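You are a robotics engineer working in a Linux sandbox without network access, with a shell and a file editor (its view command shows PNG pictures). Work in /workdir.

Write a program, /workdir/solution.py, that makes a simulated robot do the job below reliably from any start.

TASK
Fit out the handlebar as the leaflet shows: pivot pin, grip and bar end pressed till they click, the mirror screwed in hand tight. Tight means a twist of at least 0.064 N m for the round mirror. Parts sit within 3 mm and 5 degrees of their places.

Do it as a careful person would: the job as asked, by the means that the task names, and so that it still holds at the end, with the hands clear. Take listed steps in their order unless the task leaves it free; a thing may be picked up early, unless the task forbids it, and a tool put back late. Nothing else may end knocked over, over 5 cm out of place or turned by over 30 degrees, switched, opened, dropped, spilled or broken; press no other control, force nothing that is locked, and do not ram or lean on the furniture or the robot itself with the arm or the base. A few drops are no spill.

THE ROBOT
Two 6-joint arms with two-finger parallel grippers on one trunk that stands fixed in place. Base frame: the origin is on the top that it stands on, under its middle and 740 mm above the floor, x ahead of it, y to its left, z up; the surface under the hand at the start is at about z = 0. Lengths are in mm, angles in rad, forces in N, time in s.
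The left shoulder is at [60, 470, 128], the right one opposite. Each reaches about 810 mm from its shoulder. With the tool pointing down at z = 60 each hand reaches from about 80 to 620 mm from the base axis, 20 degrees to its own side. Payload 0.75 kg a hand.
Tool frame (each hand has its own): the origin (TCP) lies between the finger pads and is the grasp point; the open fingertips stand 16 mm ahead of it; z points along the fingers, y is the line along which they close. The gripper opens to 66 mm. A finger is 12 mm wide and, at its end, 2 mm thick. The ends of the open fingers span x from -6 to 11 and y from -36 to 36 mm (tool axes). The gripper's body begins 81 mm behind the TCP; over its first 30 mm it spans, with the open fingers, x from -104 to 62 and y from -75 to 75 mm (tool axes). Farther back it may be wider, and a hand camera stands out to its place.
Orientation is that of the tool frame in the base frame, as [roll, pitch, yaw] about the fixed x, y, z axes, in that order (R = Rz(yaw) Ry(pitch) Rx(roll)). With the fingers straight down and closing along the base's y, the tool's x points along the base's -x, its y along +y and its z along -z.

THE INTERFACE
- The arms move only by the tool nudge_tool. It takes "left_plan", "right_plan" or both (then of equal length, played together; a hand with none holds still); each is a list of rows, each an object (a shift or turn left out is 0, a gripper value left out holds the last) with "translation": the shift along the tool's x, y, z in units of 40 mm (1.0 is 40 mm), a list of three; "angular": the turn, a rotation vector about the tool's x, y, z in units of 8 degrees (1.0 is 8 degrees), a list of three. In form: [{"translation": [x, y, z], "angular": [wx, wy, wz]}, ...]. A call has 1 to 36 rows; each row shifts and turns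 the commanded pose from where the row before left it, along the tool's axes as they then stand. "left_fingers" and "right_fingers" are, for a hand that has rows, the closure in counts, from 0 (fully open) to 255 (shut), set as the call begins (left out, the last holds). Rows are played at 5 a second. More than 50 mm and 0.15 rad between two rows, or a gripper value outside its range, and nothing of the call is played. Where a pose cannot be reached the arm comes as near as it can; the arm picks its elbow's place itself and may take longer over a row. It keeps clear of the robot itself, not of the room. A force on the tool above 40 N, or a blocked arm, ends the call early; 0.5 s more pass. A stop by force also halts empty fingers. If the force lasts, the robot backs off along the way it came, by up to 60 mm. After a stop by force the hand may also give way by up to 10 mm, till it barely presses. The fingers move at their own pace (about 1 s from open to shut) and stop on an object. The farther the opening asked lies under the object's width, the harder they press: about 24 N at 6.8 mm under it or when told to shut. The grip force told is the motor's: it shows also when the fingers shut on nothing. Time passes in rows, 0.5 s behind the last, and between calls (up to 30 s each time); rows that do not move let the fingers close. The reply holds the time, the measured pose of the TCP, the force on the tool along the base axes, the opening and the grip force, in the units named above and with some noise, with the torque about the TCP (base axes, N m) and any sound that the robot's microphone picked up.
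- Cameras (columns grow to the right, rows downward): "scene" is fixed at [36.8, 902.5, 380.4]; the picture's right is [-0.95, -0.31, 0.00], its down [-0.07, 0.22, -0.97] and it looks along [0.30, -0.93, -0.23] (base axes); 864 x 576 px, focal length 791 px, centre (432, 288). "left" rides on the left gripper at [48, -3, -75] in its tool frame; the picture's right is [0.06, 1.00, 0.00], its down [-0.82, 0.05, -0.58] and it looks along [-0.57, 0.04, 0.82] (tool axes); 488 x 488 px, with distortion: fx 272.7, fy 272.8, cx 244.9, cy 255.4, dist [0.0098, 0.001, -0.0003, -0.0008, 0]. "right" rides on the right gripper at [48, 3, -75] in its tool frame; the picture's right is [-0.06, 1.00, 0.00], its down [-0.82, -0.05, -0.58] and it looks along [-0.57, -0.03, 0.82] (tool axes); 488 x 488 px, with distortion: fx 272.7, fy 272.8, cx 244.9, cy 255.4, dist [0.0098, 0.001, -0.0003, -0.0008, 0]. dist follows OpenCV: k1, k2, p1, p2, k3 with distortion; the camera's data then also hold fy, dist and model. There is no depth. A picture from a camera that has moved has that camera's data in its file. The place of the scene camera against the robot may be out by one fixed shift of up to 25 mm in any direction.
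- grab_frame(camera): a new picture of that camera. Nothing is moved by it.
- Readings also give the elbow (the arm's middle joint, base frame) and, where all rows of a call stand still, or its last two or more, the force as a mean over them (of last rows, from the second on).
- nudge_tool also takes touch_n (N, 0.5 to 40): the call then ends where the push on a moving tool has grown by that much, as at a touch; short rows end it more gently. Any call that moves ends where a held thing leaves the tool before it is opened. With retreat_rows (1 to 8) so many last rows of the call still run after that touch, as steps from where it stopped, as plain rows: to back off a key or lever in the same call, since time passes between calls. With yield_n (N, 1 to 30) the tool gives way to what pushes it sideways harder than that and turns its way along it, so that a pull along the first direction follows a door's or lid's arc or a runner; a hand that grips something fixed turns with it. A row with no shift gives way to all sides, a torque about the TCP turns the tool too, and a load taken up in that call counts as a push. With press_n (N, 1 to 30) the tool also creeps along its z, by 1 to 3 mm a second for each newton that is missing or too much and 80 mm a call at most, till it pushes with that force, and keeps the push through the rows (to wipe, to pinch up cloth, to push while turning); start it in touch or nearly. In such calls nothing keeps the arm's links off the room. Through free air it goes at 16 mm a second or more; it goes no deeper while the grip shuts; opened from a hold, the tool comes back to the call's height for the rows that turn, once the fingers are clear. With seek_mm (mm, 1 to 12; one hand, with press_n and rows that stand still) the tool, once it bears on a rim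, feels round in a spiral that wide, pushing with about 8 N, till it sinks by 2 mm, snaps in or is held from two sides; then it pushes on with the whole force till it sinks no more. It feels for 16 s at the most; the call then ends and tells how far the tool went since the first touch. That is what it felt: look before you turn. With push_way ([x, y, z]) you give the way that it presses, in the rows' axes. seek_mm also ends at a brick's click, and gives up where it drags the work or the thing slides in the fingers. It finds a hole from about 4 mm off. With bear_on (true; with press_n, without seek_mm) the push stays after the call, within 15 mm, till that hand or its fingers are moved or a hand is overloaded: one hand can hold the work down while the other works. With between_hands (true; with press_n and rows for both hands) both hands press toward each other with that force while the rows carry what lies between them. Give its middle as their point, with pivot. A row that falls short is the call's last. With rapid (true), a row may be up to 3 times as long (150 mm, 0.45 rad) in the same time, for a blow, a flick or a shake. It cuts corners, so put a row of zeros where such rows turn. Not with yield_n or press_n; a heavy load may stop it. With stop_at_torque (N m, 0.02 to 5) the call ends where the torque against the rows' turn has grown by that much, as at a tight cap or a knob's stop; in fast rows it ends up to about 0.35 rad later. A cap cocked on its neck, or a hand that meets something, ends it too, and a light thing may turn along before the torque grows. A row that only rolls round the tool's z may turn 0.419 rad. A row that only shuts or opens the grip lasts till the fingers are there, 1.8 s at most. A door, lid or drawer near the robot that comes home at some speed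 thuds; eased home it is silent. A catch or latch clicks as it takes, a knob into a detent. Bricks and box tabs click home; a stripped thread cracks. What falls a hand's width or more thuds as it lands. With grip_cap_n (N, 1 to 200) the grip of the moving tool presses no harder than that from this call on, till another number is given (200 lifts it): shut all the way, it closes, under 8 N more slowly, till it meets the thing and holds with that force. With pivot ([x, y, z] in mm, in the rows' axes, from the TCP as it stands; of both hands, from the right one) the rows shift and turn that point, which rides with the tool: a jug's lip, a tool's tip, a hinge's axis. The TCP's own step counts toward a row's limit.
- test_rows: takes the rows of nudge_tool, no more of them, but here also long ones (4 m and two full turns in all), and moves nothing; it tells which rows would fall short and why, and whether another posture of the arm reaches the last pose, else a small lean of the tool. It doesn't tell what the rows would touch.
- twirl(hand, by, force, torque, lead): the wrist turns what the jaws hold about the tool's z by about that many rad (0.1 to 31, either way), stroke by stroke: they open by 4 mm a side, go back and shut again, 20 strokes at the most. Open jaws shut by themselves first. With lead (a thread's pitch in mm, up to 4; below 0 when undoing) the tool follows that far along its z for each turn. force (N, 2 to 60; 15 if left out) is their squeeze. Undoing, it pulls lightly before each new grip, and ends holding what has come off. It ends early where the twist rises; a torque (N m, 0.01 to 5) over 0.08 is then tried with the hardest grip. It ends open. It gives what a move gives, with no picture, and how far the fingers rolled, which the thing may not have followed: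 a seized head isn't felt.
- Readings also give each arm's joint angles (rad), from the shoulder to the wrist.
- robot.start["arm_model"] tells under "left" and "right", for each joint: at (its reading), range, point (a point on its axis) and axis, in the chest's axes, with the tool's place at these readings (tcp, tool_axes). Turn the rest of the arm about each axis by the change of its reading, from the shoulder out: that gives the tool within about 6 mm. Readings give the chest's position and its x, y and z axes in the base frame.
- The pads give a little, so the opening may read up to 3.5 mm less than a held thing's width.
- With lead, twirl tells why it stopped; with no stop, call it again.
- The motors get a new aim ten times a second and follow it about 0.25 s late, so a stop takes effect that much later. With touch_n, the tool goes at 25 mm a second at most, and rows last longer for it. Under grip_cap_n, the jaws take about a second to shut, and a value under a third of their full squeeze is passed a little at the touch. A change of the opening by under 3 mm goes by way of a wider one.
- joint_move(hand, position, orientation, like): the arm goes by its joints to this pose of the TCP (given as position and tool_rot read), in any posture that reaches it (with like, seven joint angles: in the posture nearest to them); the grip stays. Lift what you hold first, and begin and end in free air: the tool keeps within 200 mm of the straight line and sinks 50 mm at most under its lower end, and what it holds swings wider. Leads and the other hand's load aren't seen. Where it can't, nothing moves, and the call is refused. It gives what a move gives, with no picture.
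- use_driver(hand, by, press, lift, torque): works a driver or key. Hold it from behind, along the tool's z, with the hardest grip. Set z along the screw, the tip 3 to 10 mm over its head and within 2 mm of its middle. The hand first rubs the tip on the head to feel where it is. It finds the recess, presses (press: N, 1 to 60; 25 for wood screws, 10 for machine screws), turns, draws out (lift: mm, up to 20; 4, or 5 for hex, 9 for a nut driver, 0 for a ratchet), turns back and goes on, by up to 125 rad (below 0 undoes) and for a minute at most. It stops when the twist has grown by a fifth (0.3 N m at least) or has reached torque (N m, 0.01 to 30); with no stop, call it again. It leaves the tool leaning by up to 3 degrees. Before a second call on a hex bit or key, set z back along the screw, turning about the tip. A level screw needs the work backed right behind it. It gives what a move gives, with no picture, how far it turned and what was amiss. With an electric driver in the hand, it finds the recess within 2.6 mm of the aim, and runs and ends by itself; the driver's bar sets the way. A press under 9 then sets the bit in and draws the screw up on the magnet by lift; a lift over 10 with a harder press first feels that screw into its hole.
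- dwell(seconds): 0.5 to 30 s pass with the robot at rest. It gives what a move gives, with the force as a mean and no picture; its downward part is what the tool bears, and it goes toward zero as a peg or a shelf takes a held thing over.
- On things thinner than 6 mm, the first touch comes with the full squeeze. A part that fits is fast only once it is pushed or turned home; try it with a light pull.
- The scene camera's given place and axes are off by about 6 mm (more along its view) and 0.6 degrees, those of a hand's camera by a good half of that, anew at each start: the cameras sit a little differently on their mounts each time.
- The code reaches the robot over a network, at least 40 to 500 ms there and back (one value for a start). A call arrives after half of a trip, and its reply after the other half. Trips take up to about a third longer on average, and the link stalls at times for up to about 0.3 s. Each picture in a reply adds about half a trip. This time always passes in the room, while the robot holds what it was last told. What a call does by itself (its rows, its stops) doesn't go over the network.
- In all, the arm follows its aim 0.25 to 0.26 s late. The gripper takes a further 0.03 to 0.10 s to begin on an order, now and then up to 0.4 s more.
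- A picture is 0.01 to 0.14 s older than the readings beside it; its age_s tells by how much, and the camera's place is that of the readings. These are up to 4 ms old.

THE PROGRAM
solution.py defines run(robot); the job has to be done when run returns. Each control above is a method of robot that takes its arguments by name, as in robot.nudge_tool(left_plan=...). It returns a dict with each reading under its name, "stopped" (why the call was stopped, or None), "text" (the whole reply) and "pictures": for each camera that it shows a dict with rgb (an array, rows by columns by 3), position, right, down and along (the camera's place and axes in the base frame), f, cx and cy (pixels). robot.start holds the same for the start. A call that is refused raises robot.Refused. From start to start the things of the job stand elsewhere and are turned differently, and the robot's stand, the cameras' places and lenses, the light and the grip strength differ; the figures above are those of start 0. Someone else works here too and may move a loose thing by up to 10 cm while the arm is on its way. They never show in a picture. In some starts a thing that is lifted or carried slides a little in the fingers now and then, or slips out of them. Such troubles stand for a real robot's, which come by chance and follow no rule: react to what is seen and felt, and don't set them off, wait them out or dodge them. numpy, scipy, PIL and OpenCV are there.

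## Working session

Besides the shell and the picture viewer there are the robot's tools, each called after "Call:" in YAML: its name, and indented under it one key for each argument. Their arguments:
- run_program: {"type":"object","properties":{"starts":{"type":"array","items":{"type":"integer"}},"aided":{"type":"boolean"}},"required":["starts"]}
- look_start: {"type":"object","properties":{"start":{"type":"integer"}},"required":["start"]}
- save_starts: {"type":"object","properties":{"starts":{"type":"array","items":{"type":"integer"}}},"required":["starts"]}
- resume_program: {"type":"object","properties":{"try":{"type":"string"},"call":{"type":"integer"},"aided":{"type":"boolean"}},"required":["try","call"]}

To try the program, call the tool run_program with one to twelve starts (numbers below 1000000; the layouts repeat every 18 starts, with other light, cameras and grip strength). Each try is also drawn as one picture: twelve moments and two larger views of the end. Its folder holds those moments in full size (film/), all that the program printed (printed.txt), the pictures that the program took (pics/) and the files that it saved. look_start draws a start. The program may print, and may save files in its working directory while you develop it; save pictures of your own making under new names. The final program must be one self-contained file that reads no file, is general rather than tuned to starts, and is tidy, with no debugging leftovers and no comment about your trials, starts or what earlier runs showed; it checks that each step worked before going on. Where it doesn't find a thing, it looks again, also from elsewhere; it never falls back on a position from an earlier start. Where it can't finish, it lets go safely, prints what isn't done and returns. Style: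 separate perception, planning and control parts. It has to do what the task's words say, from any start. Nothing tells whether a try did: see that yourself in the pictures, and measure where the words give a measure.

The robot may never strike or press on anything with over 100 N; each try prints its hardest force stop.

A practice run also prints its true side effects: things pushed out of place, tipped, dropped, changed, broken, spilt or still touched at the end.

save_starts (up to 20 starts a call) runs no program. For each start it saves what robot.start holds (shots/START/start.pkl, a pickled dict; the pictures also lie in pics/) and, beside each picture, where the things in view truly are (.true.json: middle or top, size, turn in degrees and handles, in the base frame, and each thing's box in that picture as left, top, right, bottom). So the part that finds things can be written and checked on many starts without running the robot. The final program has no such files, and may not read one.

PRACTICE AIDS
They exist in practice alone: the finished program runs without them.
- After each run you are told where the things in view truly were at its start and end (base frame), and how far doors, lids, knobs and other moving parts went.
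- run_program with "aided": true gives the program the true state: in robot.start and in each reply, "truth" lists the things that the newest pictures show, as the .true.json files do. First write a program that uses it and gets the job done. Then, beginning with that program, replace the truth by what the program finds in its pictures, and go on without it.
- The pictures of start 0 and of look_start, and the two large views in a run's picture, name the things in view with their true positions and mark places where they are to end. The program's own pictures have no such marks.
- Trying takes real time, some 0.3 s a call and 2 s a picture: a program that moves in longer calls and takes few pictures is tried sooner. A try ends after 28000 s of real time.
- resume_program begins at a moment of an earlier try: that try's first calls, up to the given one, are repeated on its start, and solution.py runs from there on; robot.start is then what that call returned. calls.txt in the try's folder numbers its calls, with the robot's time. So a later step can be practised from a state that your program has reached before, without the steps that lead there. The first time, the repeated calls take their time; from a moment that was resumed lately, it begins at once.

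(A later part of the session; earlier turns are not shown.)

```bash
cd /workdir; wc -l src/*.py; ls runs | tail -15; cat dev/drops.py; cat dev/full.py
```

```text
   199 src/a_geometry.py
   169 src/b_shapes.py
    80 src/b_tarm.py
   326 src/c_vision.py
   242 src/d_world.py
   235 src/e_detect.py
   478 src/f_plan.py
   193 src/g_control.py
   434 src/h_skills.py
   334 src/i_fitting.py
  2690 total
027_start45
027_start46
027_start47
028_start48
028_start49
028_start50
028_start51
028_start52
028_start53
028_start55
028_start58
028_start59
028_start61
028_start62
028_start63

# dev only: lets go of some parts on the way, once each, to practise the recovery
_PLAN = {}
_travel = Hand.travel
def _my_travel(self, path):
    w = self.rig.world
    if not _PLAN:
        seed = int(abs(self.rig.robot.start['right_position'][0] * 1e3 + self.rig.robot.start['left_position'][1] * 77 + int(self.rig.robot.start['pictures']['left']['rgb'].sum())))
        r = np.random.default_rng(seed)
        _PLAN.update({k: None for k in PARTS})
        for i in r.permutation(7)[:_DROPS]: _PLAN[PARTS[i]] = r.choice([0, 0, r.uniform(.05, .95), r.uniform(.05, .95)])
        log('DROP PLAN', {k.name: v for k, v in _PLAN.items()})
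    for k in PARTS:
        if w[k].parent is self.arm and _PLAN[k] is not None:
            share, _PLAN[k] = _PLAN[k], None
            if share: p = paced([self.pose, *path], 10); _travel(self, p[:int(share * len(p)) + 1])
            say('DROP', k.name, 'share %.2f at' % share, w[k].pose[:3, 3].round())
            self.grip(min(self.arm.width + 12, OPEN)); self.grip(0); self.lose_command()
            raise Setback('let go on purpose')
    _travel(self, path)
Hand.travel = _my_travel
_DROPS = 3
# full run with logging
import traceback
def _wrap(cls, name, after=None):
    f = getattr(cls, name)
    def g(self, *a, **k):
        short = [x.name if isinstance(x, Kind) else x for x in a if isinstance(x, (Kind, str, int, float))]
        log('>', name, *short); t = _time.process_time()
        r = f(self, *a, **k)
        if after: after(self, r, *a, **k)
        return r
    setattr(cls, name, g)
def _st(note): return lambda self, r, side, kind, *a, **k: state(self, side, kind, note + ' %s' % (np.round(a[:2], 1) if note == 'adv' else ''))
for _n in ('survey', 'overview', 'check_stub', 'find', 'confirm', 'locate', 'study', 'park'): _wrap(Looking if _n != 'park' else Moving, _n)
for _n in ('hover', 'take', 'pick_up', 'pass_on', 'hand_over', 'let_go', 'lay_down', 'arrange_stub', 'slide_stub', 'draw_back'): _wrap(Handling, _n)
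for _n in ('present', 'post_observer', 'line_up', 'enter', 'drive', 'tap_ring', 'regrip_mirror', 'screw_in'): _wrap(Fitting, _n)
_wrap(Job, 'recover'); _wrap(Job, 'put_in', lambda self, r, kind: state(self, WORKERS[kind], kind, 'put in')); _wrap(Fitting, 'nestle_lever', lambda self, r, side: state(self, side, LEVER, 'nestled'))
_adv, _watch, _wig, _turn = Fitting.advance, Fitting.watch, Fitting.wiggle, Fitting.turn_mirror
def _my_adv(self, side, kind, distance, force=0.0, *a, **k):
    r = _adv(self, side, kind, distance, force, *a, **k); state(self, side, kind, 'adv to %.1f f %.0f' % (distance, force)); return r
def _my_watch(self, side, kind, *a): r = _watch(self, side, kind, *a); state(self, side, kind, 'watched %s' % r); return r
def _my_wig(self, side, kind, *a): log('wiggle', kind.name); _wig(self, side, kind, *a); state(self, side, kind, 'wiggled')
def _my_turn(self, side, *a, **k):
    r = _turn(self, side, *a, **k); state(self, side, MIRROR, 'turned %s %s tz %s' % (np.round(a, 2), r, self.hands[side].arm.torque)); return r
Fitting.advance, Fitting.watch, Fitting.wiggle, Fitting.turn_mirror = _my_adv, _my_watch, _my_wig, _my_turn
_sight = sightings
def sightings(world, view, side, kind):
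    r = _sight(world, view, side, kind); log('  sightings', getattr(view, 'tag', ''), kind.name, ['%.2f %s r%d' % (s.merit, s.spot[:2, 3].round(), RESTS[kind].index(s.rest) if s.rest in RESTS[kind] else 9) for s in r[:3]]); return r
_attempt = Job.attempt
def _my_attempt(self, name, step):
    if name in _DONE: return True
    ok = _attempt(self, name, step); _DONE.append(name) if ok else 0; self._done = list(_DONE)
    kind = next((k for k in PARTS if name.endswith(k.name)), None)
    log('STEP', name, ok, 'sim %d s cpu %d s' % (self.rig.reply['time_s'], _time.process_time()))
    if kind and _TRUTH: true_state(self, kind)
    checkpoint(self, '%d' % len(_DONE))
    if _STOP and name.endswith(_STOP): raise SystemExit
    return ok
Job.attempt = _my_attempt
_DONE = []; _STOP = None; _RESUME = None
_print = print
def print(*a, **k):
    _print(*a, **k)
    if not k and not str(a[0]).startswith('['): log('PRINT', *a)
def run(robot):
    robot = _Robot(robot)
    job = restore(robot, *_RESUME) if _RESUME else Job(robot)
    _DONE[:] = getattr(job, '_done', [])
    try: job.carry_out()
    except SystemExit: pass
    except Exception: say(traceback.format_exc()[-1500:])
```

```bash
cd /workdir; cat src/h_skills.py
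```

```text
# ======================================================================================
# Skills: moving about, looking, taking and letting go
# ======================================================================================

FIXTURES = (GRIP_BOARD, LEVER_BOARD, STUB, LEAFLET)
WORKERS = {LEVER: "left", PIN: "left", RING: "right", TUBE: "right", GRIP: "right", PLUG: "right", MIRROR: "left"}
UNEXPLORED = [box((100, 700), (-520, 520), (0, 190), "mat"), box((560, 700), (-340, 300), (0, 270), "mat")]
SURVEY = ((310, 290, 285, -0.6, 20), (265, 185, 260, -1.1, 10))     # x, y, z, yaw and tilt of the left hand
SEARCH_SPOTS = np.array([(x, y, 10.0) for x in (140, 320, 500) for y in range(-475, 476, 190)])
CLOSE_RANGES, WIDE_RANGES = (170, 200, 240), (370, 330, 420)


def overhead(side, x, y, z, yaw, tilt_deg):
    """A tool pose high over the bench, given for the left hand and mirrored for the right."""
    sign = np.sign(SHOULDERS[side][1])
    return flat_pose(x, y * sign, yaw * sign, z) @ spin(EY, tilt_deg * DEG) @ DOWNWARD


def parking(side):
    return overhead(side, 300, 380, 280, -0.4, 0)


def side_for(kind, point):
    """The arm that looks for a thing at a point: the one that is to fit it, unless the other is much nearer."""
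    bias = {"left": 200, "right": -200}.get(WORKERS.get(kind), 0)
    return "left" if point[1] + bias > 0 else "right"


class Moving:
    """Collision-free moves of the hands."""

    def __init__(self, robot):
        self.rig = Rig(robot)
        self.world, self.hands = self.rig.world, self.rig.hands

    def held(self, side):
        return [kind for kind in PARTS if self.world[kind].parent is self.world.arms[side]]

    def holder(self, kind):
        return next((side for side in SHOULDERS if kind in self.held(side)), None)

    def obstacles(self, side):
        unexplored = [(UNEXPLORED, np.eye(4))] * (not all(self.world[kind].known for kind in FIXTURES))
        return self.world.solids(self.held(side)) + self.world.arms[OTHER[side]].solids() + unexplored

    def way_to(self, side, goal):
        hand = self.hands[side]
        balls = hand_balls(round(hand.arm.width))
        for kind in self.held(side):
            balls = with_part(balls, kind, self.world[kind].local)
        return plan_path(side, hand.pose, goal, balls, self.obstacles(side))

    def reach(self, side, goal, make_way=True):
        """Moves a hand through free air; the other, if empty, makes way if it has to. False if there is no way."""
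        path, other = self.way_to(side, goal), OTHER[side]
        if not path and make_way and not self.held(other) and self.reach(other, parking(other), make_way=False):
            path = self.way_to(side, goal)
        if path:
            self.hands[side].travel(path)
        return bool(path)

    def travel(self, side, goal, make_way=True):
        if not self.reach(side, goal, make_way):
            raise Setback(f"no free way for the {side} hand")

    def park(self, side):
        """Takes an empty hand out of the way."""
        if not self.held(side) and distance_between(self.hands[side].pose, parking(side)) > 30:
            self.travel(side, parking(side))


class Looking(Moving):
    """Finding things and keeping track of them."""

    def __init__(self, robot):
        super().__init__(robot)
        self.eyes = {kind: [] for kind in self.world.bodies}    # the places from which each thing has been studied

    def look(self, *sides):
        """Takes pictures and refits the fixtures to them; gives the views, and whether the stub was in one."""
        views = self.rig.pictures(*sides)
        seen = {kind for kind in (STUB, LEVER_BOARD, GRIP_BOARD) for side, view in views.items()
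                if self.world[kind].known and self.world.observe(view, side, kind).taken}
        return views, STUB in seen

    def sees(self, kind, *sides):
        return refind(self.world, self.look(*sides)[0], kind)

    def eye(self, side, tool=None):
        arm = self.world.arms[side]
        return place(arm.pose if tool is None else tool, arm.mount[:3, 3])

    def go_to_see(self, side, kind, points, ranges, height, unlike=(), reserved=()):
        """Takes a hand's camera to where it sees points of a thing; False if there is no such place."""
        unlike = list(unlike)
        for _ in range(3):
            covers = [*self.world.solids((kind, STAND)), *self.world.arms[OTHER[side]].solids(), *reserved]
            solids = [*self.obstacles(side), *reserved]
            goal = plan_vantage(self.world.arms[side], np.array(points), ranges, solids, covers, height, unlike)
            if goal is None or self.reach(side, goal):
                return goal is not None
            unlike.append(self.eye(side, goal))
        return False

    def go_to_study(self, side, kind, where, height):
        """Takes a hand's camera close to a thing, from another side than the last times."""
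        points = place(where, part_points(kind))
        ranges = CLOSE_RANGES if kind in PARTS else WIDE_RANGES
        there = self.go_to_see(side, kind, points[::len(points) // 24 + 1], ranges, height, self.eyes[kind][-2:])
        self.eyes[kind].append(self.eye(side))
        return there

    def overview(self, side, spot, height=70, unlike=()):
        """Looks at the bench round a spot and checks the fixtures; gives the views and what was seen."""
        if spot[1] * np.sign(SHOULDERS[side][1]) < 250:
            self.park(OTHER[side])
        points = spot + 90 * np.array([0 * EZ, EX, EY, -EX, -EY])
        if not self.go_to_see(side, STUB, points, WIDE_RANGES, height, unlike):
            return {}, []
        views = self.rig.pictures(side)
        return views, [kind for kind in FIXTURES if recognise(self.world, views, kind)]

    def survey(self):
        """Finds the fixtures, and has both cameras see the stub so that both arms agree on it."""
        witnesses = set()
        for spot in SURVEY:
            for side in SHOULDERS:
                self.travel(side, overhead(side, *spot))
            views = self.rig.pictures(*SHOULDERS)
            witnesses |= {kind: recognise(self.world, views, kind) for kind in FIXTURES}[STUB]
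        for kind in FIXTURES:
            if not self.world[kind].known:
                self.find(kind)
        for side in sorted(set(SHOULDERS) - witnesses):
            if not self.check_stub(side):
                raise Setback("the stub is not seen")

    def check_stub(self, side):
        """Sees the stub anew with one camera, also where it has been moved; False if it is not seen."""
        eyes = []
        while len(eyes) < 3 and STUB not in self.overview(side, self.world[STUB].position, unlike=eyes)[1]:
            eyes.append(self.eye(side))
        return len(eyes) < 3

    def find(self, kind):
        """Searches the bench outward from where a thing was last, steeply and then more aslant."""
        near = np.r_[np.clip(self.world[kind].position[:2], BENCH[0] + 100, BENCH[1] - 100), 10]
        spots = [near, *SEARCH_SPOTS[np.argsort(np.linalg.norm(SEARCH_SPOTS - near, axis=1))]]
        rounds = [(65, spots[:4]), (45, spots[:3]), (65, spots[4:]), (45, spots[3:])]
        decoys = []
        for height, spot in [(height, spot) for height, some in rounds for spot in some]:
            side = side_for(None, spot)
            views, seen = self.overview(side, spot, height)
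            if kind in seen:
                return
            for sighting in sightings(self.world, views[side], side, kind)[:3] if views else ():
                point = sighting.spot[:3, 3]
                merits = [merit + 0.05 for decoy, merit in decoys if np.linalg.norm(point - decoy) < 25]
                if sighting.merit > max(merits, default=WEAK_MERIT):
                    if self.confirm(kind, sighting):
                        return
                    decoys.append((point, sighting.merit))
        raise Setback(f"the {kind.name} was not found")

    def confirm(self, kind, sighting):
        """Looks at a sighting from two sides, and adopts the thing if it is there."""
        side = side_for(None, sighting.pose[:3, 3])
        for height in (65, 45):
            if self.go_to_study(side, kind, sighting.pose, height):
                best = best_sighting(self.world, self.look(side)[0], kind, FAIR_MERIT if kind in PARTS else SURE_MERIT)
                if best:
                    adopt(self.world, kind, best)
                    return True
        return False

    def study(self, kind):
        """Takes a close look, or two, at where a part is believed to be; True if it is there."""
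        body = self.world[kind]
        for _ in range(2 * body.known):
            side = side_for(kind, body.position)
            self.world.loosen(kind, self.world.play(kind, 1.5, 1))
            if self.go_to_study(side, kind, body.pose, 55) and self.sees(kind, side):
                return True
        return False

    def locate(self, kind):
        """Makes sure where a part lies: by a close look where it is believed to be, else by a search."""
        if not self.study(kind):
            self.find(kind)
            self.study(kind)


# How far from its seat each part first meets the stub, and where on the part that happens.
MOUTHS = {LEVER: (20.9, (-8.9, -9, 0)), PIN: (22.1, (0, 0, -16.5)), RING: (126.3, (-2.5, 0, 0)),
          TUBE: (121.3, (-59.5, 0, 0)), GRIP: (114.0, (-59, 0, 0)), PLUG: (29.7, (-28, 0, 0)),
          MIRROR: (10.0, (0, 0, 0))}
STAGING = 22.0


class Handling(Looking):
    """Taking parts, passing them on and letting them go, and sliding the stub."""

    def __init__(self, robot):
        super().__init__(robot)
        self.tried = {kind: [] for kind in PARTS}       # the tool poses at which each part has been gripped

    def seat(self, kind):
        return self.world[STUB].pose @ kind.seat

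    def offset(self, kind):
        """How far a part is from its seat along its axis, and how far its leading end is off that axis."""
        tip = np.array(MOUTHS[kind][1])
        miss = place(inverse(self.seat(kind)) @ self.world[kind].pose, tip) - tip
        return miss @ kind.axis, miss - (miss @ kind.axis) * kind.axis

    def slant(self, kind):
        """The angle between a part and its seat."""
        turn = inverse(self.seat(kind)) @ self.world[kind].pose
        if kind is LEVER:
            return np.linalg.norm(rotation_vector(turn))
        return np.arccos(np.clip(kind.axis @ turn[:3, :3] @ kind.axis, -1, 1))

    def entered(self, kind):
        distance, aside = self.offset(kind)
        return -6 < distance < MOUTHS[kind][0] - 3.5 and np.linalg.norm(aside) < 6 and self.slant(kind) < 20 * DEG

    def way_in(self, kind):
        """The distances from the seat at which the hand has to be clear."""
        mouth = MOUTHS[kind][0]
        return {RING: 8.0, PIN: 0.0}.get(kind, 1.5), mouth, mouth + STAGING

    def mating(self, side, kind, in_hand, width, least):
        return plan_mating(side, kind, self.seat(kind), in_hand, self.way_in(kind), width + 8,
                           self.world.solids([kind]), least)

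    def mating_as_held(self, side, kind):
        return self.mating(side, kind, self.world[kind].local, self.hands[side].arm.width, -2.5)

    def fitting_holds(self, side, kind):
        """The holds in which an arm can bring a part to its seat, with the cost of that."""
        plans = [(hold, self.mating(side, kind, inverse(hold.tool), hold.width, 0.5)) for hold in holds(kind)]
        return [replace(hold, cost=hold.cost + plan[1]) for hold, plan in plans if plan]

    def pick_plan(self, side, kind, options):
        giver = self.world.arms[OTHER[side]].solids() if self.holder(kind) else []
        return plan_pick(side, kind, self.world[kind].pose, options, self.world.solids([kind]) + giver,
                         self.tried[kind])

    def hover(self, side, kind, options):
        """Puts the open hand before a part, and gives the hold for it."""
        body = self.world[kind]
        for _ in range(3):
            hold = self.pick_plan(side, kind, options)
            if hold is None:
                raise Setback(f"no way to take the {kind.name}")
            planned = body.pose @ hold.tool
            self.travel(side, planned @ shift(z=-HOVER))
            if not self.sees(kind, side):
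                raise Setback(f"the {kind.name} is not where it was")
            if distance_between(body.pose @ hold.tool, planned) < 8:
                return hold
        raise Setback(f"the {kind.name} does not stay put")

    def take(self, side, kind, options):
        hand, hold = self.hands[side], self.hover(side, kind, options)
        goal = self.world[kind].pose @ hold.tool
        other = [(shape, shift(z=FAR) @ where) for shape, where in self.world.arms[OTHER[side]].solids()]
        if clearances(side, shift(z=FAR) @ goal[None], hand_balls(OPEN), other)[0] < 15:
            self.park(OTHER[side])
        self.tried[kind].append(goal)
        hand.grip(hold.opening)
        hand.line(goal @ shift(z=-14))
        hand.settle(goal @ shift(z=-14), within=1.2, tries=3)
        hand.line(goal, pace=6)
        hand.settle(goal, within=0.9, tries=3)
        hand.grip(0)
        if abs(hand.arm.width - hold.width + 1) > 3.5:
            self.world.loosen(kind, spread(4, 4))
            hand.grip(hold.opening)
            hand.line(goal @ shift(z=-HOVER))
            raise Setback(f"the fingers missed the {kind.name}")
        pads = shift(PAD_X, 0, 10)
        slip = step_between(goal @ pads, hand.pose @ pads) * (1, 0, 1, kind is LEVER, 1, 0)
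        in_hand = inverse(hold.tool @ pads @ step_pose(slip) @ inverse(pads))
        self.world.put(kind, hand.pose @ in_hand, np.zeros((6, 6)), hand.arm)
        self.world.loosen(kind, self.slip(kind, 1.5) + spread(0.4, 0))

    def pick_up(self, kind):
        """Takes a part, in a hold in which it can be fitted if there is one."""
        worker = WORKERS[kind]
        for side, fitting in ((worker, True), (OTHER[worker], True), (OTHER[worker], False), (worker, False)):
            options = self.fitting_holds(side, kind) if fitting else passing_holds(kind)
            if self.pick_plan(side, kind, options):
                self.take(side, kind, options)
                if not self.entered(kind):
                    self.hands[side].line(shift(z=LIFT) @ self.hands[side].pose, pace=8)
                return self.check_grip(side, kind)
        raise Setback(f"no way to take the {kind.name}")

    def pass_on(self, side, kind):
        """Lays a part down, or hands it to the other arm, so that it can be taken in a better way."""
        fitting = {taker: self.fitting_holds(taker, kind) for taker in SHOULDERS}
        for takers in (fitting, {OTHER[side]: passing_holds(kind)}):
            if self.hand_over(side, kind, takers[OTHER[side]]):
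                return
            if self.lay_down(side, kind, takers):
                return self.locate(kind)
        raise Setback(f"the {kind.name} cannot be fitted as it is held")

    def fetch(self, kind):
        """Gets a part that has been located into a hand that can fit it; gives that hand's side."""
        for _ in range(6):
            side = self.holder(kind)
            if side is None:
                self.pick_up(kind)
            elif self.entered(kind) or self.mating_as_held(side, kind):
                return side
            else:
                self.pass_on(side, kind)
        raise Setback(f"the {kind.name} is not got into a fit hold")

    def hand_over(self, side, kind, options):
        """Passes a part to the other hand in the air; False if that can take it in none of these holds."""
        hand, solids = self.hands[side], self.world.solids([kind])
        goal, options = plan_offer(side, kind, self.world[kind].local, hand.arm.width, solids, options)
        if goal is None:
            return False
        self.park(OTHER[side])
        self.travel(side, goal)
        self.check_grip(side, kind)
        self.world.loosen(kind, self.slip(kind, 2))
        self.take(OTHER[side], kind, options)
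        hand.grip(hand.arm.width + 14)
        self.draw_back(side)
        return True

    def lay_down(self, side, kind, takers=None):
        """Lays a part on the mat; False if there is no room, or none where one of the takers gets at it."""
        hand = self.hands[side]
        goal = plan_lay_down(side, kind, self.world[kind].local, hand.arm.width, self.world.solids([kind]), takers)
        if goal is None:
            return False
        self.travel(side, shift(z=LIFT) @ goal)
        hand.line(goal, pace=6)
        self.let_go(side, kind)
        self.draw_back(side)
        self.world.loosen(kind, spread(4, 4))
        return True

    def lost(self, side, kind):
        return self.hands[side].arm.width < 0.5 * min(hold.width for hold in passing_holds(kind))

    def check_grip(self, side, kind):
        if self.lost(side, kind):
            raise Setback(f"the {kind.name} has slipped out")

    def slip(self, kind, size):
        """The covariance of a held part's sliding between the pads by about so many mm, and turning there."""
        doubt = spread([size, 0.12, size], np.array([1.5 if kind is LEVER else 0.9, 1.5, 0.6]) * size)
        return carried(doubt, shift(-PAD_X, 0, -10) @ self.world[kind].local)

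    def let_go(self, side, kind, parent=None):
        """Opens the fingers a little, so that the part stays where it is."""
        hand = self.hands[side]
        hand.relax()
        self.world.put(kind, self.world[kind].pose, spread(1.5, 2), parent)
        hand.grip(OPEN if kind is MIRROR else hand.arm.width + 14)

    def draw_back(self, side, distance=HOVER):
        hand = self.hands[side]
        hand.line(hand.pose @ shift(z=-distance), pace=10)
        hand.grip(OPEN)

    def stub_spot(self):
        where = self.world[STUB].pose
        return np.r_[where[:2, 3], yaw_of(where)]

    def arrange_stub(self):
        """Slides the stub to where both arms can work on it, in as few holds as will do."""
        for _ in range(6):
            mast = rolls(PIN, 24)[:, :2, 0] * 62
            fixed = [ground_points(kind, self.world[kind].pose) for kind in (LEVER_BOARD, GRIP_BOARD, LEAFLET)]
            loose = [ground_points(kind, self.world[kind].pose) for kind in PARTS
                     if self.world[kind].known and self.world[kind].parent is None]
            spots = plan_slide(self.stub_spot(), np.vstack([mast, *fixed]), np.vstack([mast, *loose]))
            if np.linalg.norm((spots[-1] - spots[0]) / WORKING_RANGE) < 0.7:
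                return
            path = [flat_pose(*spot) for spot in spots]
            riders = [kind for kind in PARTS if self.world[kind].parent is self.world[STUB]]
            solids = self.world.solids([STUB, *riders])
            for count in range(len(path), 2, -2):
                chosen = plan_two_holds(path[:count], solids)
                if chosen:
                    self.slide_stub(path[:count], chosen)
                    break
            else:
                raise Setback("no way to hold the stub")
        raise Setback("the stub does not get to its working spot")

    def slide_stub(self, path, chosen):
        stub = self.world[STUB]
        for index, (side, hold) in enumerate(chosen.items()):
            self.travel(side, stub.pose @ hold.tool @ shift(z=-HOVER), make_way=index == 0)
        if not self.look(*chosen)[1] or distance_between(stub.pose, path[0]) > 15:
            raise Setback("the stub is not where it was")
        for side, hold in chosen.items():
            self.hands[side].line(stub.pose @ hold.tool)
            self.hands[side].settle(stub.pose @ hold.tool, within=1.5, turn=1.5 * DEG, tries=2)
        path = np.array([stub.pose, *paced(path, 5)])
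        places = [hold.tool[0, 3] for hold in chosen.values()]
        forces = np.array([sliding_forces(step, places) for step in map(step_between, path, path[1:])])
        try:
            for side in chosen:
                self.hands[side].grip(0)
            aims = {}
            for index, (side, hold) in enumerate(chosen.items()):
                hand = self.hands[side]
                aims[hand] = [hand.aims_along([where @ hold.tool], where[:3, :3] @ force)[0]
                              for where, force in zip(path[1:], forces[:, index])]
            self.rig.play(aims)
        finally:
            post, bar = (self.hands[side].pose @ inverse(hold.tool) for side, hold in chosen.items())
            post, bar = place(post, (-121, 0, 84)), place(bar, (55, 0, BAR_Z))
            yaw = np.arctan2(*(bar - post)[1::-1])
            self.world.put(STUB, flat_pose(*post[:2], yaw) @ shift(121), flat_spread(6, 3))
            self.rig.play({hand: [hand.rest(hand.arm.joints)] for hand in self.hands.values()})
            for side in chosen:
                self.hands[side].grip(OPEN)
            for side in chosen:
                self.hands[side].line(self.hands[side].pose @ shift(z=-HOVER))
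        if not self.look(*chosen)[1]:
            raise Setback("the stub is not where it was slid to")
```

```bash
cd /workdir; cat src/i_fitting.py src/g_control.py
```

```text
# ======================================================================================
# Skills: fitting the parts
# ======================================================================================

CLICKING = (PIN, GRIP, PLUG)
PRESS_LIMITS = {LEVER: 4, PIN: 24, RING: 8, TUBE: 10, GRIP: 24, PLUG: 28}       # N
SLACK = {kind: EX * (kind is LEVER) for kind in PARTS}      # the way in which a mouth is wider than its part
WRIST_SWING = 2.75
SCREW_GRIP, TIGHT_TWIST = 16.0, 0.2     # N and N m


def across(kind, angle):
    """A direction square to a part's axis, in the axes of its seat; the lever's slot is tight only in height."""
    return rotation(kind.axis * angle) @ np.roll(kind.axis, 1) * ((0.3, 1, 1) if kind is LEVER else 1)


def cant(kind, distance):
    """How a part is turned on its way in: the lever meets its slot with one corner first."""
    tip = np.array(MOUTHS[kind][1])
    return shift(*tip) @ spin(EZ, (kind is LEVER) * np.clip(distance - 8, 0, 8) * DEG) @ shift(*-tip)


class Fitting(Handling):
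    """Bringing a held part to its seat."""
    tight = False       # whether the mirror has been felt to be tight

    def tool_at(self, side, kind, distance, aside=(0, 0, 0)):
        target = self.seat(kind) @ shift(*kind.axis * distance + aside) @ cant(kind, distance)
        return tool_for(kind, target, self.world[kind].local, self.hands[side].pose)

    def push(self, kind, force):
        return -force * self.seat(kind)[:3, :3] @ kind.axis

    def advance(self, side, kind, distance, force=0.0, aside=(0, 0, 0), pace=4.0):
        """Moves a held part along its axis, pushing with a force; gives how far from its seat it got."""
        self.hands[side].line(self.tool_at(side, kind, distance, aside), pace, force=self.push(kind, force))
        return self.offset(kind)[0]

    def watch(self, side, kind, slip=0.3):
        """Refits a held part, allowing for more and more slip; True if it is seen."""
        views = self.look(OTHER[side], side)[0]
        if kind is MIRROR:
            del views[side]     # its own hand's camera has only the head in view, edge on
        self.check_grip(side, kind)
        return self.world.track(views, kind, [self.slip(kind, size) for size in (slip, 4, 12)]) > 0

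    def post_observer(self, side, kind, eyes):
        """Puts the free hand's camera at a new place from which it sees a part go in, clear of the working hand."""
        hand, (mouth, tip) = self.hands[side], MOUTHS[kind]
        around = np.vstack([np.eye(3), -np.eye(3), 3 * kind.axis]) * 14
        points = place(self.seat(kind), tip + kind.axis * (mouth + 12) + around)
        tools = [self.tool_at(side, kind, distance) for distance in np.linspace(0, mouth, int(mouth / 50) + 2)]
        tools.append(tools[0] @ shift(z=-HOVER))
        stroke = [solid for tool in tools for solid in arm_solids(side, tool, hand.arm.width + 14)]
        if kind is MIRROR:
            stroke += [(SWEPT_HAND, tools[0]), (SWEPT_HAND, tools[-1])]
        if not self.go_to_see(OTHER[side], kind, points, (130, 160, 200, 250), 25, [self.eye(side), *eyes], stroke):
            self.park(OTHER[side])
        eyes.append(self.eye(OTHER[side]))

    def present(self, side, kind, eyes):
        """Brings a held part before its seat, where the cameras of both hands see it."""
        hand = self.hands[side]
        for _ in range(3):
            in_hand, plan = self.world[kind].local, self.mating_as_held(side, kind)
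            if plan is None:
                raise Setback(f"the {kind.name} has turned in the fingers")
            goal = plan[0] @ shift(*kind.axis * self.way_in(kind)[2]) @ inverse(in_hand)
            self.travel(side, goal @ spin(EZ, (kind is MIRROR) * (-WRIST_SWING - hand.joints_for(goal)[5])))
            self.post_observer(side, kind, eyes)
            if self.watch(side, kind, 1.5) and distance_between(in_hand, self.world[kind].local) < 25:
                return
        raise Setback(f"the {kind.name} is not seen at rest in the hand")

    def line_up(self, side, kind, aside):
        """Sets the part's leading end a little before the mouth, that far off the axis."""
        hand, (mouth, tip) = self.hands[side], MOUTHS[kind]
        for _ in range(3):
            distance, miss = self.offset(kind)
            far = distance > mouth + 12 or np.linalg.norm(miss - aside) > 4.5
            goal = self.tool_at(side, kind, mouth + (9 if far else 3), aside)
            if far or distance_between(hand.pose, goal) > 4:
                hand.line(goal, pace=6)
            if not far:
                hand.settle(goal, self.seat(kind) @ shift(*tip + kind.axis * mouth), 0.55 + kind.axis + SLACK[kind])
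            self.watch(side, kind)
            if not far and np.linalg.norm((self.offset(kind)[1] - aside) / (1 + SLACK[kind])) < 0.9:
                return

    def wiggle(self, side, kind, aside):
        """Feels round for the mouth under a light push."""
        hand, distance = self.hands[side], self.offset(kind)[0] - 1
        spiral = [aside + across(kind, angle) * (1 + angle / 5) for angle in np.linspace(0, 5 * np.pi, 30)]
        path = [self.tool_at(side, kind, distance, spot) for spot in (*spiral, aside)]
        self.rig.play({hand: hand.aims_along(path, self.push(kind, 2.5))})

    def enter(self, side, kind):
        """Gets the part's leading end in, by tries round the spot where the mouth is seen from ever new sides."""
        mouth, eyes = MOUTHS[kind][0], []
        self.present(side, kind, eyes)
        for attempt in range(5):
            if attempt or kind is MIRROR:
                self.post_observer(side, kind, eyes)
                self.watch(side, kind)
            aside = 2.5 * SLACK[kind] + across(kind, attempt * 2 * np.pi / 3) * 1.4 * (attempt > 1)
            self.line_up(side, kind, aside)
            if self.advance(side, kind, mouth - 5, 1.5, aside) > mouth - 3.5:
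                self.wiggle(side, kind, aside)
                self.advance(side, kind, mouth - 6, 2.5, aside)
            self.watch(side, kind, 1)
            if self.entered(kind):
                return
            self.advance(side, kind, mouth + 7, aside=aside)
            self.watch(side, kind, 1)
        raise Setback(f"the {kind.name} does not go in")

    def drive(self, side, kind):
        """Pushes an entered part home, harder wherever it sticks, till it clicks or stops."""
        end, force = self.way_in(kind)[0] if kind is RING else 0, 2.0
        distance = self.offset(kind)[0]
        while force <= PRESS_LIMITS[kind] and distance > -6:
            stride = 3 if force > 4 else 16 if distance > 45 else 7
            goal = max(distance - stride, end - 0.5)
            before, distance = distance, self.advance(side, kind, goal, force, pace=stride / 2)
            if force > 15:
                self.world.loosen(STUB, flat_spread(0.7, 0.3))
            if self.rig.clicked if kind in CLICKING else distance < end + 0.8:
                return
            if before - distance < 1:
                force += 2 if kind is LEVER else 4
            elif distance > 6:
                force = max(force - 2, 2)

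    def nestle_lever(self, side):
        """Pushes the lever into the corner of its slot, where its hole lies under that for the pin."""
        corner = self.seat(LEVER)[:3, :3] @ -(EX + EY)
        self.hands[side].line(self.tool_at(side, LEVER, -0.5, -EX), pace=2, force=2 * corner)

    def hang_lever(self):
        """Takes the lever to droop in its slot, as deep and turned as far as it was last known."""
        seat = self.seat(LEVER)
        known = inverse(seat) @ self.world[LEVER].pose
        hanging = flat_pose(*known[:2, 3], yaw_of(known), -0.3) @ spin(EY, 2 * DEG)
        self.world.put(LEVER, seat @ hanging, spread([1, 1, 0.3], [0.8, 0.6, 1.5]), self.world[STUB])

    def tap_ring(self, side):
        """Pushes the ring the last of its way with the fingers narrowed to either side of the bar."""
        hand, seat, width = self.hands[side], self.seat(RING), 27
        back = inverse(seat)
        fingers = place(back @ hand.pose, hand_balls(width)[:, :3])
        lead = fingers[np.linalg.norm(fingers[:, 1:], axis=1) < 18.5, 0].min() - 2.5
        start = hand.pose
        before, home = (seat @ shift(x - lead) @ back @ start for x in (self.offset(RING)[0] + 7, -0.5))
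        hand.line(before, pace=6)
        hand.grip(width)
        hand.line(home, pace=3, force=self.push(RING, 2.5))
        hand.line(seat @ shift(6) @ back @ home, pace=6)
        hand.grip(50)
        self.world.put(RING, seat @ shift(1), spread([2.5, 1, 1], 2), self.world[STUB])

    def turn_mirror(self, side, angle, force=0.0):
        """Turns the held mirror clockwise about the boss, a little at a time; True once it is tight."""
        hand, seat = self.hands[side], self.seat(MIRROR)
        start, width = self.tool_at(side, MIRROR, self.offset(MIRROR)[0]), hand.arm.width
        marks = np.linspace(0, angle, int(abs(angle) / (0.3 if self.offset(MIRROR)[0] < 1.3 else 0.8)) + 2)
        for first, last in zip(marks, marks[1:]):
            hand.follow([seat @ spin(EZ, -turn) @ inverse(seat) @ start for turn in np.linspace(first, last, 5)],
                        pace=28, force=self.push(MIRROR, force))
            if abs(hand.arm.torque[2]) > TIGHT_TWIST or hand.arm.width > width + 2:
                return True
        return False

    def regrip_mirror(self, side):
        """Lets the mirror stand, turns the wrist back over it and takes it again."""
        hand, body = self.hands[side], self.world[MIRROR]
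        self.let_go(side, MIRROR, self.world[STUB])
        over = shift(z=HOVER)
        hold = min(holds(MIRROR), key=lambda hold: abs(hand.joints_for(body.pose @ hold.tool)[5] + 1.3))
        above = over @ hand.pose
        hand.follow([*straight_path(hand.pose, above),
                     *joint_path(side, solve_joints(side, np.array([above, over @ body.pose @ hold.tool])))], pace=28)
        self.stand_mirror()
        if not (self.sees(MIRROR, OTHER[side], side) and self.entered(MIRROR)):
            raise Setback("the mirror does not stand in the boss")
        hand.line(body.pose @ hold.tool)
        hand.grip(0, SCREW_GRIP)
        if abs(hand.arm.width - hold.width) > 3.5:
            raise Setback("the fingers missed the mirror")
        self.world.put(MIRROR, body.pose, spread(1, 1), hand.arm)

    def stand_mirror(self):
        """Takes the mirror to be upright in the boss, as deep and turned as far as it was last known."""
        seat = self.seat(MIRROR)
        turn = spin(EZ, yaw_of(inverse(seat) @ self.world[MIRROR].pose))
        self.world.put(MIRROR, seat @ shift(z=self.offset(MIRROR)[0]) @ turn, spread([0.5, 0.5, 1.2], [1, 1, 5]),
                       self.world[STUB])

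    def screw_in(self, side):
        hand = self.hands[side]
        for stroke in range(16):
            if self.turn_mirror(side, WRIST_SWING - hand.arm.joints[5], 0 if stroke else 3):
                self.tight = self.offset(MIRROR)[0] < 3
                if self.tight:
                    return
                self.turn_mirror(side, -min(0.6, hand.arm.joints[5] + WRIST_SWING))
            self.regrip_mirror(side)
        raise Setback("the mirror does not get tight")


# ======================================================================================
# The job
# ======================================================================================

TRIES = 8
PIN_ON_LEVER = 11.0     # a pin that stands higher than this over its seat has missed the lever's hole


class Job(Fitting):
    def find_loose_parts(self):
        for kind in (LEVER, PIN):
            if not self.world[kind].known:
                self.world[kind].lead = self.world[LEVER_BOARD].position
                self.find(kind)

    def fitted(self, kind):
        distance, aside = self.offset(kind)
        if kind in (*CLICKING, MIRROR):
            return self.entered(kind) and distance < 4.5 and (self.tight if kind is MIRROR else self.rig.clicked)
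        return abs(distance) < 2.2 and np.linalg.norm(aside) < 2.5 and self.slant(kind) < 5 * DEG

    def fit(self, kind):
        if not self.holder(kind):
            self.locate(kind)
            if self.fitted(kind):
                return
            if kind is PIN and self.entered(PIN) and self.offset(PIN)[0] > PIN_ON_LEVER:
                self.put_in(LEVER)
                self.locate(PIN)
        self.put_in(kind)

    def put_in(self, kind):
        side = self.fetch(kind)
        if not self.entered(kind):
            self.rig.clicked = self.tight = False
            self.enter(side, kind)
        if kind is MIRROR:
            self.screw_in(side)
        else:
            self.drive(side, kind)
            if kind is LEVER:
                self.nestle_lever(side)
            self.watch(side, kind, 1)
            if not self.entered(kind):
                raise Setback(f"the {kind.name} has gone astray")
        self.let_go(side, kind, self.world[STUB])
        if kind is LEVER:
            self.hang_lever()
        if kind is RING:
            self.tap_ring(side)
        self.draw_back(side)
        self.world.loosen(kind, spread(2 * kind.axis, 0))
        if not (self.sees(kind, OTHER[side], side) and self.fitted(kind)):
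            raise Setback(f"the {kind.name} is not home")

    def near_seat(self, kind):
        distance, aside = self.offset(kind)
        return -6 < distance < self.way_in(kind)[2] and np.linalg.norm(aside) < 10

    def steady_hand(self, side):
        """Brings a hand out of touch, and notes what it has lost."""
        hand = self.hands[side]
        for kind in self.held(side):
            if self.lost(side, kind) and self.entered(kind):
                self.world.put(kind, self.world[kind].pose, spread(3, 3), self.world[STUB])
            elif self.lost(side, kind):
                self.world.forget(kind)
            elif self.near_seat(kind) and not self.entered(kind):
                self.advance(side, kind, self.way_in(kind)[2])
            else:
                hand.relax()
        if not self.held(side) and hand.arm.width < OPEN - 3:
            hand.grip(hand.arm.width + 10)
            self.draw_back(side, 25)

    def recover(self):
        """Brings the hands and the belief back into a state from which a step can start again."""
        self.rig.call("dwell", seconds=1.5)
        for side in SHOULDERS:
            self.steady_hand(side)
        stub, free = self.world[STUB], [side for side in SHOULDERS if not self.held(side)]
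        if stub.known:
            before = stub.pose
            self.world.loosen(STUB, flat_spread(1.5, 0.7))
            if not self.look(*SHOULDERS)[1] and not self.check_stub(free[0]):
                self.find(STUB)
            if distance_between(before, stub.pose) > 30 and len(free) == 2:
                self.arrange_stub()

    def attempt(self, name, step):
        for tried in range(TRIES):
            try:
                if tried:
                    self.recover()
                step()
                return True
            except Setback as setback:
                print(f"{name}: {setback}")
        return False

    def clear_hands(self):
        for side in SHOULDERS:
            for kind in self.held(side):
                if self.entered(kind):
                    self.let_go(side, kind, self.world[STUB])
                    self.draw_back(side)
                elif not self.lay_down(side, kind):
                    raise Setback(f"no room to lay the {kind.name} down")
        for side in SHOULDERS:
            self.park(side)

    def carry_out(self):
        steps = [("find the stub and the boards", self.survey), ("find the loose parts", self.find_loose_parts),
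                 ("turn the stub to the arms", self.arrange_stub)]
        steps += [(f"fit the {kind.name}", functools.partial(self.fit, kind)) for kind in PARTS]
        steps += [("check the lever", functools.partial(self.fit, LEVER))]
        while steps and self.attempt(*steps[0]):
            steps.pop(0)
        if not self.attempt("clear the hands", self.clear_hands):
            steps.append(("clear the hands", None))
        print("Not done: " + "; ".join(name for name, _ in steps) if steps else "The handlebar is fitted out.")


def run(robot):
    Job(robot).carry_out()
# ======================================================================================
# Control
# ======================================================================================

STIFFNESS = np.array([190.0, 300, 320, 70, 170, 16]) * 1000      # N mm / rad, for each joint
LANDING = 0.002                                                 # scatter of a joint that stick-slips to rest
MAX_ROWS = 36
FULL_GRIP = 200


class Setback(Exception):
    """Something did not go as meant; the step is to be looked at and tried again."""


def dead_band(side, joints):
    """The middle and the half width of the commands, less the reading, at which each joint stays put."""
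    links = posture(side, joints)
    drop = jacobian(side, joints, links.tool[:3, 3] - 110 * links.tool[:3, 2])[2]
    elbow = UPPER_ARM * np.sin(joints[1] + ELBOW_OFFSET)
    upper = np.array([2.6, 1.8 - 0.019 * elbow, 0, 1.9, 3.2, 2.3])
    lower = np.array([-2.6, -25.6 + 0.015 * drop[1] - 0.072 * elbow, -12.7, -1.9, -3.6, -1.4])
    return ((upper + lower) / 2 + drop * (0, 0, 0, 0.083, 0.047, 0)) / 1000, (upper - lower) / 2000


class Hand:
    """Moves one arm's tool to true poses, making up for sag and for the joints' friction."""

    def __init__(self, rig, side):
        self.rig, self.side, self.arm = rig, side, rig.world.arms[side]
        self.command, self.command_known = self.arm.reading, False
        self.lean = np.zeros(6)         # where in its dead band each joint's command stands, -1 to 1
        self.trim = np.zeros(6)

    @property
    def pose(self):
        return self.arm.pose

    def joints_for(self, tool):
        return solve_joints(self.side, self.arm.reading_for(tool))

    def aim(self, joints, force=(0, 0, 0)):
        """The command that brings the joints to these readings and pushes with a force there."""
        middle, half = dead_band(self.side, joints)
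        push = jacobian(self.side, joints)[:3].T @ force / STIFFNESS
        return posture(self.side, joints + middle + self.trim + self.lean * half + push).tool

    def aims_along(self, path, force=(0, 0, 0)):
        aims, before = [], self.arm.joints
        for tool in path:
            joints = self.joints_for(tool)
            self.lean = np.clip(self.lean + (joints - before) / LANDING, -1, 1)
            aims.append(self.aim(joints, force))
            before = joints
        return aims

    def rows(self, aims):
        """Relative rows that lead the command through these poses."""
        rows = []
        for aim in aims:
            step = step_between(self.command, aim)
            count = int(max(np.linalg.norm(step[:3]) / 48, np.linalg.norm(step[3:]) / 0.145)) + 1
            poses = [blend(self.command, aim, i / count) for i in range(count + 1)]
            for step in map(step_between, poses, poses[1:]):
                rows.append({"translation": (step[:3] / 40).tolist(), "angular": (step[3:] / (8 * DEG)).tolist()})
            self.command = aim
        return rows

    def lose_command(self):
        self.command, self.command_known = self.arm.reading, False
        self.lean[:] = 0

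    def fix_command(self):
        """Rows are relative, so after a stop the command is set to a known pose again, in free air."""
        if not self.command_known:
            self.lean[:] = 0
            self.command, self.command_known = self.aim(self.arm.joints), True
            self.rig.call("joint_move", hand=self.side, position=self.command[:3, 3].tolist(),
                          orientation=Rotation.from_matrix(self.command[:3, :3]).as_euler("xyz").tolist(),
                          like=list(self.rig.reply[self.side + "_joint angles"]))

    def rest(self, joints):
        """The command in the middle of the dead band, at which the arm neither creeps nor presses."""
        self.lean[:] = 0
        return self.aim(joints)

    def follow(self, path, pace=32.0, force=None, **options):
        """Runs along true poses, so many mm a row. With a force, it is still pushing at the end."""
        path = paced([self.pose, *path], pace)
        aims = self.aims_along(path, np.zeros(3) if force is None else force)
        aims.append(aims[-1])
        if force is None:
            aims.append(self.rest(self.joints_for(path[-1])))
        self.rig.play({self: aims}, **options)

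    def travel(self, path):
        self.trim *= 0.5
        self.fix_command()
        self.follow(path)

    def line(self, goal, pace=12.0, **options):
        self.follow(straight_path(self.pose, goal, pace / 2), pace, **options)

    def relax(self):
        self.rig.play({self: [self.rest(self.arm.joints)]})

    def settle(self, goal, frame=None, within=0.7, turn=DEG, tries=4):
        """Brings a frame on the tool to its goal in free air, by short pulses of the fewest joints."""
        frame = goal if frame is None else frame
        weights = np.kron(np.eye(2), frame[:3, :3].T) / np.r_[np.ones(3) * within, np.ones(3) * turn][:, None]
        for _ in range(tries):
            wanted = self.joints_for(goal) - self.arm.joints
            point = frame[:3, 3] - goal[:3, 3] + self.arm.reading[:3, 3]
            effect = weights @ jacobian(self.side, self.arm.joints, point)
            if np.abs(effect @ wanted).max() < 1:
                return True
            change = cheapest_change(effect, wanted)
            target = self.arm.joints + change
            self.lean = np.sign(change)
            self.rig.play({self: [self.aim(target)] * 2 + [self.rest(target)]})
            self.trim += np.clip(0.25 * (target - self.arm.joints), -0.001, 0.001) * (change != 0)
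        return False

    def grip(self, width, cap=FULL_GRIP):
        counts = int(np.clip(round(255 * (1 - width / OPEN)), 0, 255))
        self.rig.play({self: [self.command]}, **{self.side + "_fingers": counts}, grip_cap_n=cap)


def cheapest_change(effect, wanted):
    """The joint steps that leave the least error, given that each joint that moves lands with scatter."""
    best, miss = (np.inf, None), effect @ wanted
    for moved in itertools.product((False, True), repeat=6):
        moved, change = np.array(moved), np.zeros(6)
        if moved.any():
            change[moved] = np.linalg.lstsq(effect[:, moved], miss, rcond=None)[0]
            cost = np.sum((effect @ change - miss) ** 2) + LANDING ** 2 * np.sum(effect[:, moved] ** 2)
            best = min(best, (cost, change), key=lambda option: option[0])
    return best[1]


def paced(path, pace):
    """Poses about a pace apart along a path, closer together where it starts and ends."""
    steps = np.array(list(map(step_between, path, path[1:])))
    lengths = np.maximum(np.linalg.norm(steps[:, :3], axis=1), 200 * np.linalg.norm(steps[:, 3:], axis=1)) + 1e-6
    marks = np.cumsum(lengths)
    count = int(marks[-1] / pace) + 1
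    shares = np.r_[0.5, np.ones(count - 1), 0.5] if count > 1 else np.ones(1)
    at = np.cumsum(shares) / shares.sum() * marks[-1]
    index = np.minimum(np.searchsorted(marks, at), len(marks) - 1)
    return [path[i] @ step_pose(steps[i] * (1 - (marks[i] - mark) / lengths[i])) for i, mark in zip(index, at)]


class Rig:
    """The link to the robot. Every reply goes to the world's estimate."""

    def __init__(self, robot):
        self.robot, self.reply = robot, robot.start
        self.world = World(robot.start)
        self.hands = {side: Hand(self, side) for side in SHOULDERS}
        self.clicked = False

    def call(self, control, **arguments):
        try:
            self.reply = getattr(self.robot, control)(**arguments)
        except self.robot.Refused as refusal:
            for hand in self.hands.values():
                hand.lose_command()
            raise Setback(f"the robot refused a move ({refusal})") from refusal
        for arm in self.world.arms.values():
            arm.take(self.reply)
        self.clicked |= "snap" in str(self.reply.get("heard"))
        return self.reply

    def play(self, aims, **options):
        """Leads the commands of one hand or both through their poses."""
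        plans = {hand: hand.rows(poses) for hand, poses in aims.items()}
        count = max(map(len, plans.values()))
        for plan in plans.values():
            plan += [{"translation": [0, 0, 0]}] * (count - len(plan))
        for first in range(0, count, MAX_ROWS):
            rows = {hand.side + "_plan": plan[first:first + MAX_ROWS] for hand, plan in plans.items()}
            reply = self.call("nudge_tool", **rows, **options)
            if reply["stopped"] or "out of reach" in reply["text"]:
                for hand in plans:
                    hand.lose_command()
                raise Setback(f"a move ended early ({reply['stopped'] or 'out of reach'})")

    def pictures(self, *sides):
        """New views, taken with the arms at rest and freshly read."""
        self.call("dwell", seconds=0.5)
        taken = [self.robot.grab_frame(camera=side)["pictures"][side] for side in sides]
        return {side: self.world.view(side, picture) for side, picture in zip(sides, taken)}
```

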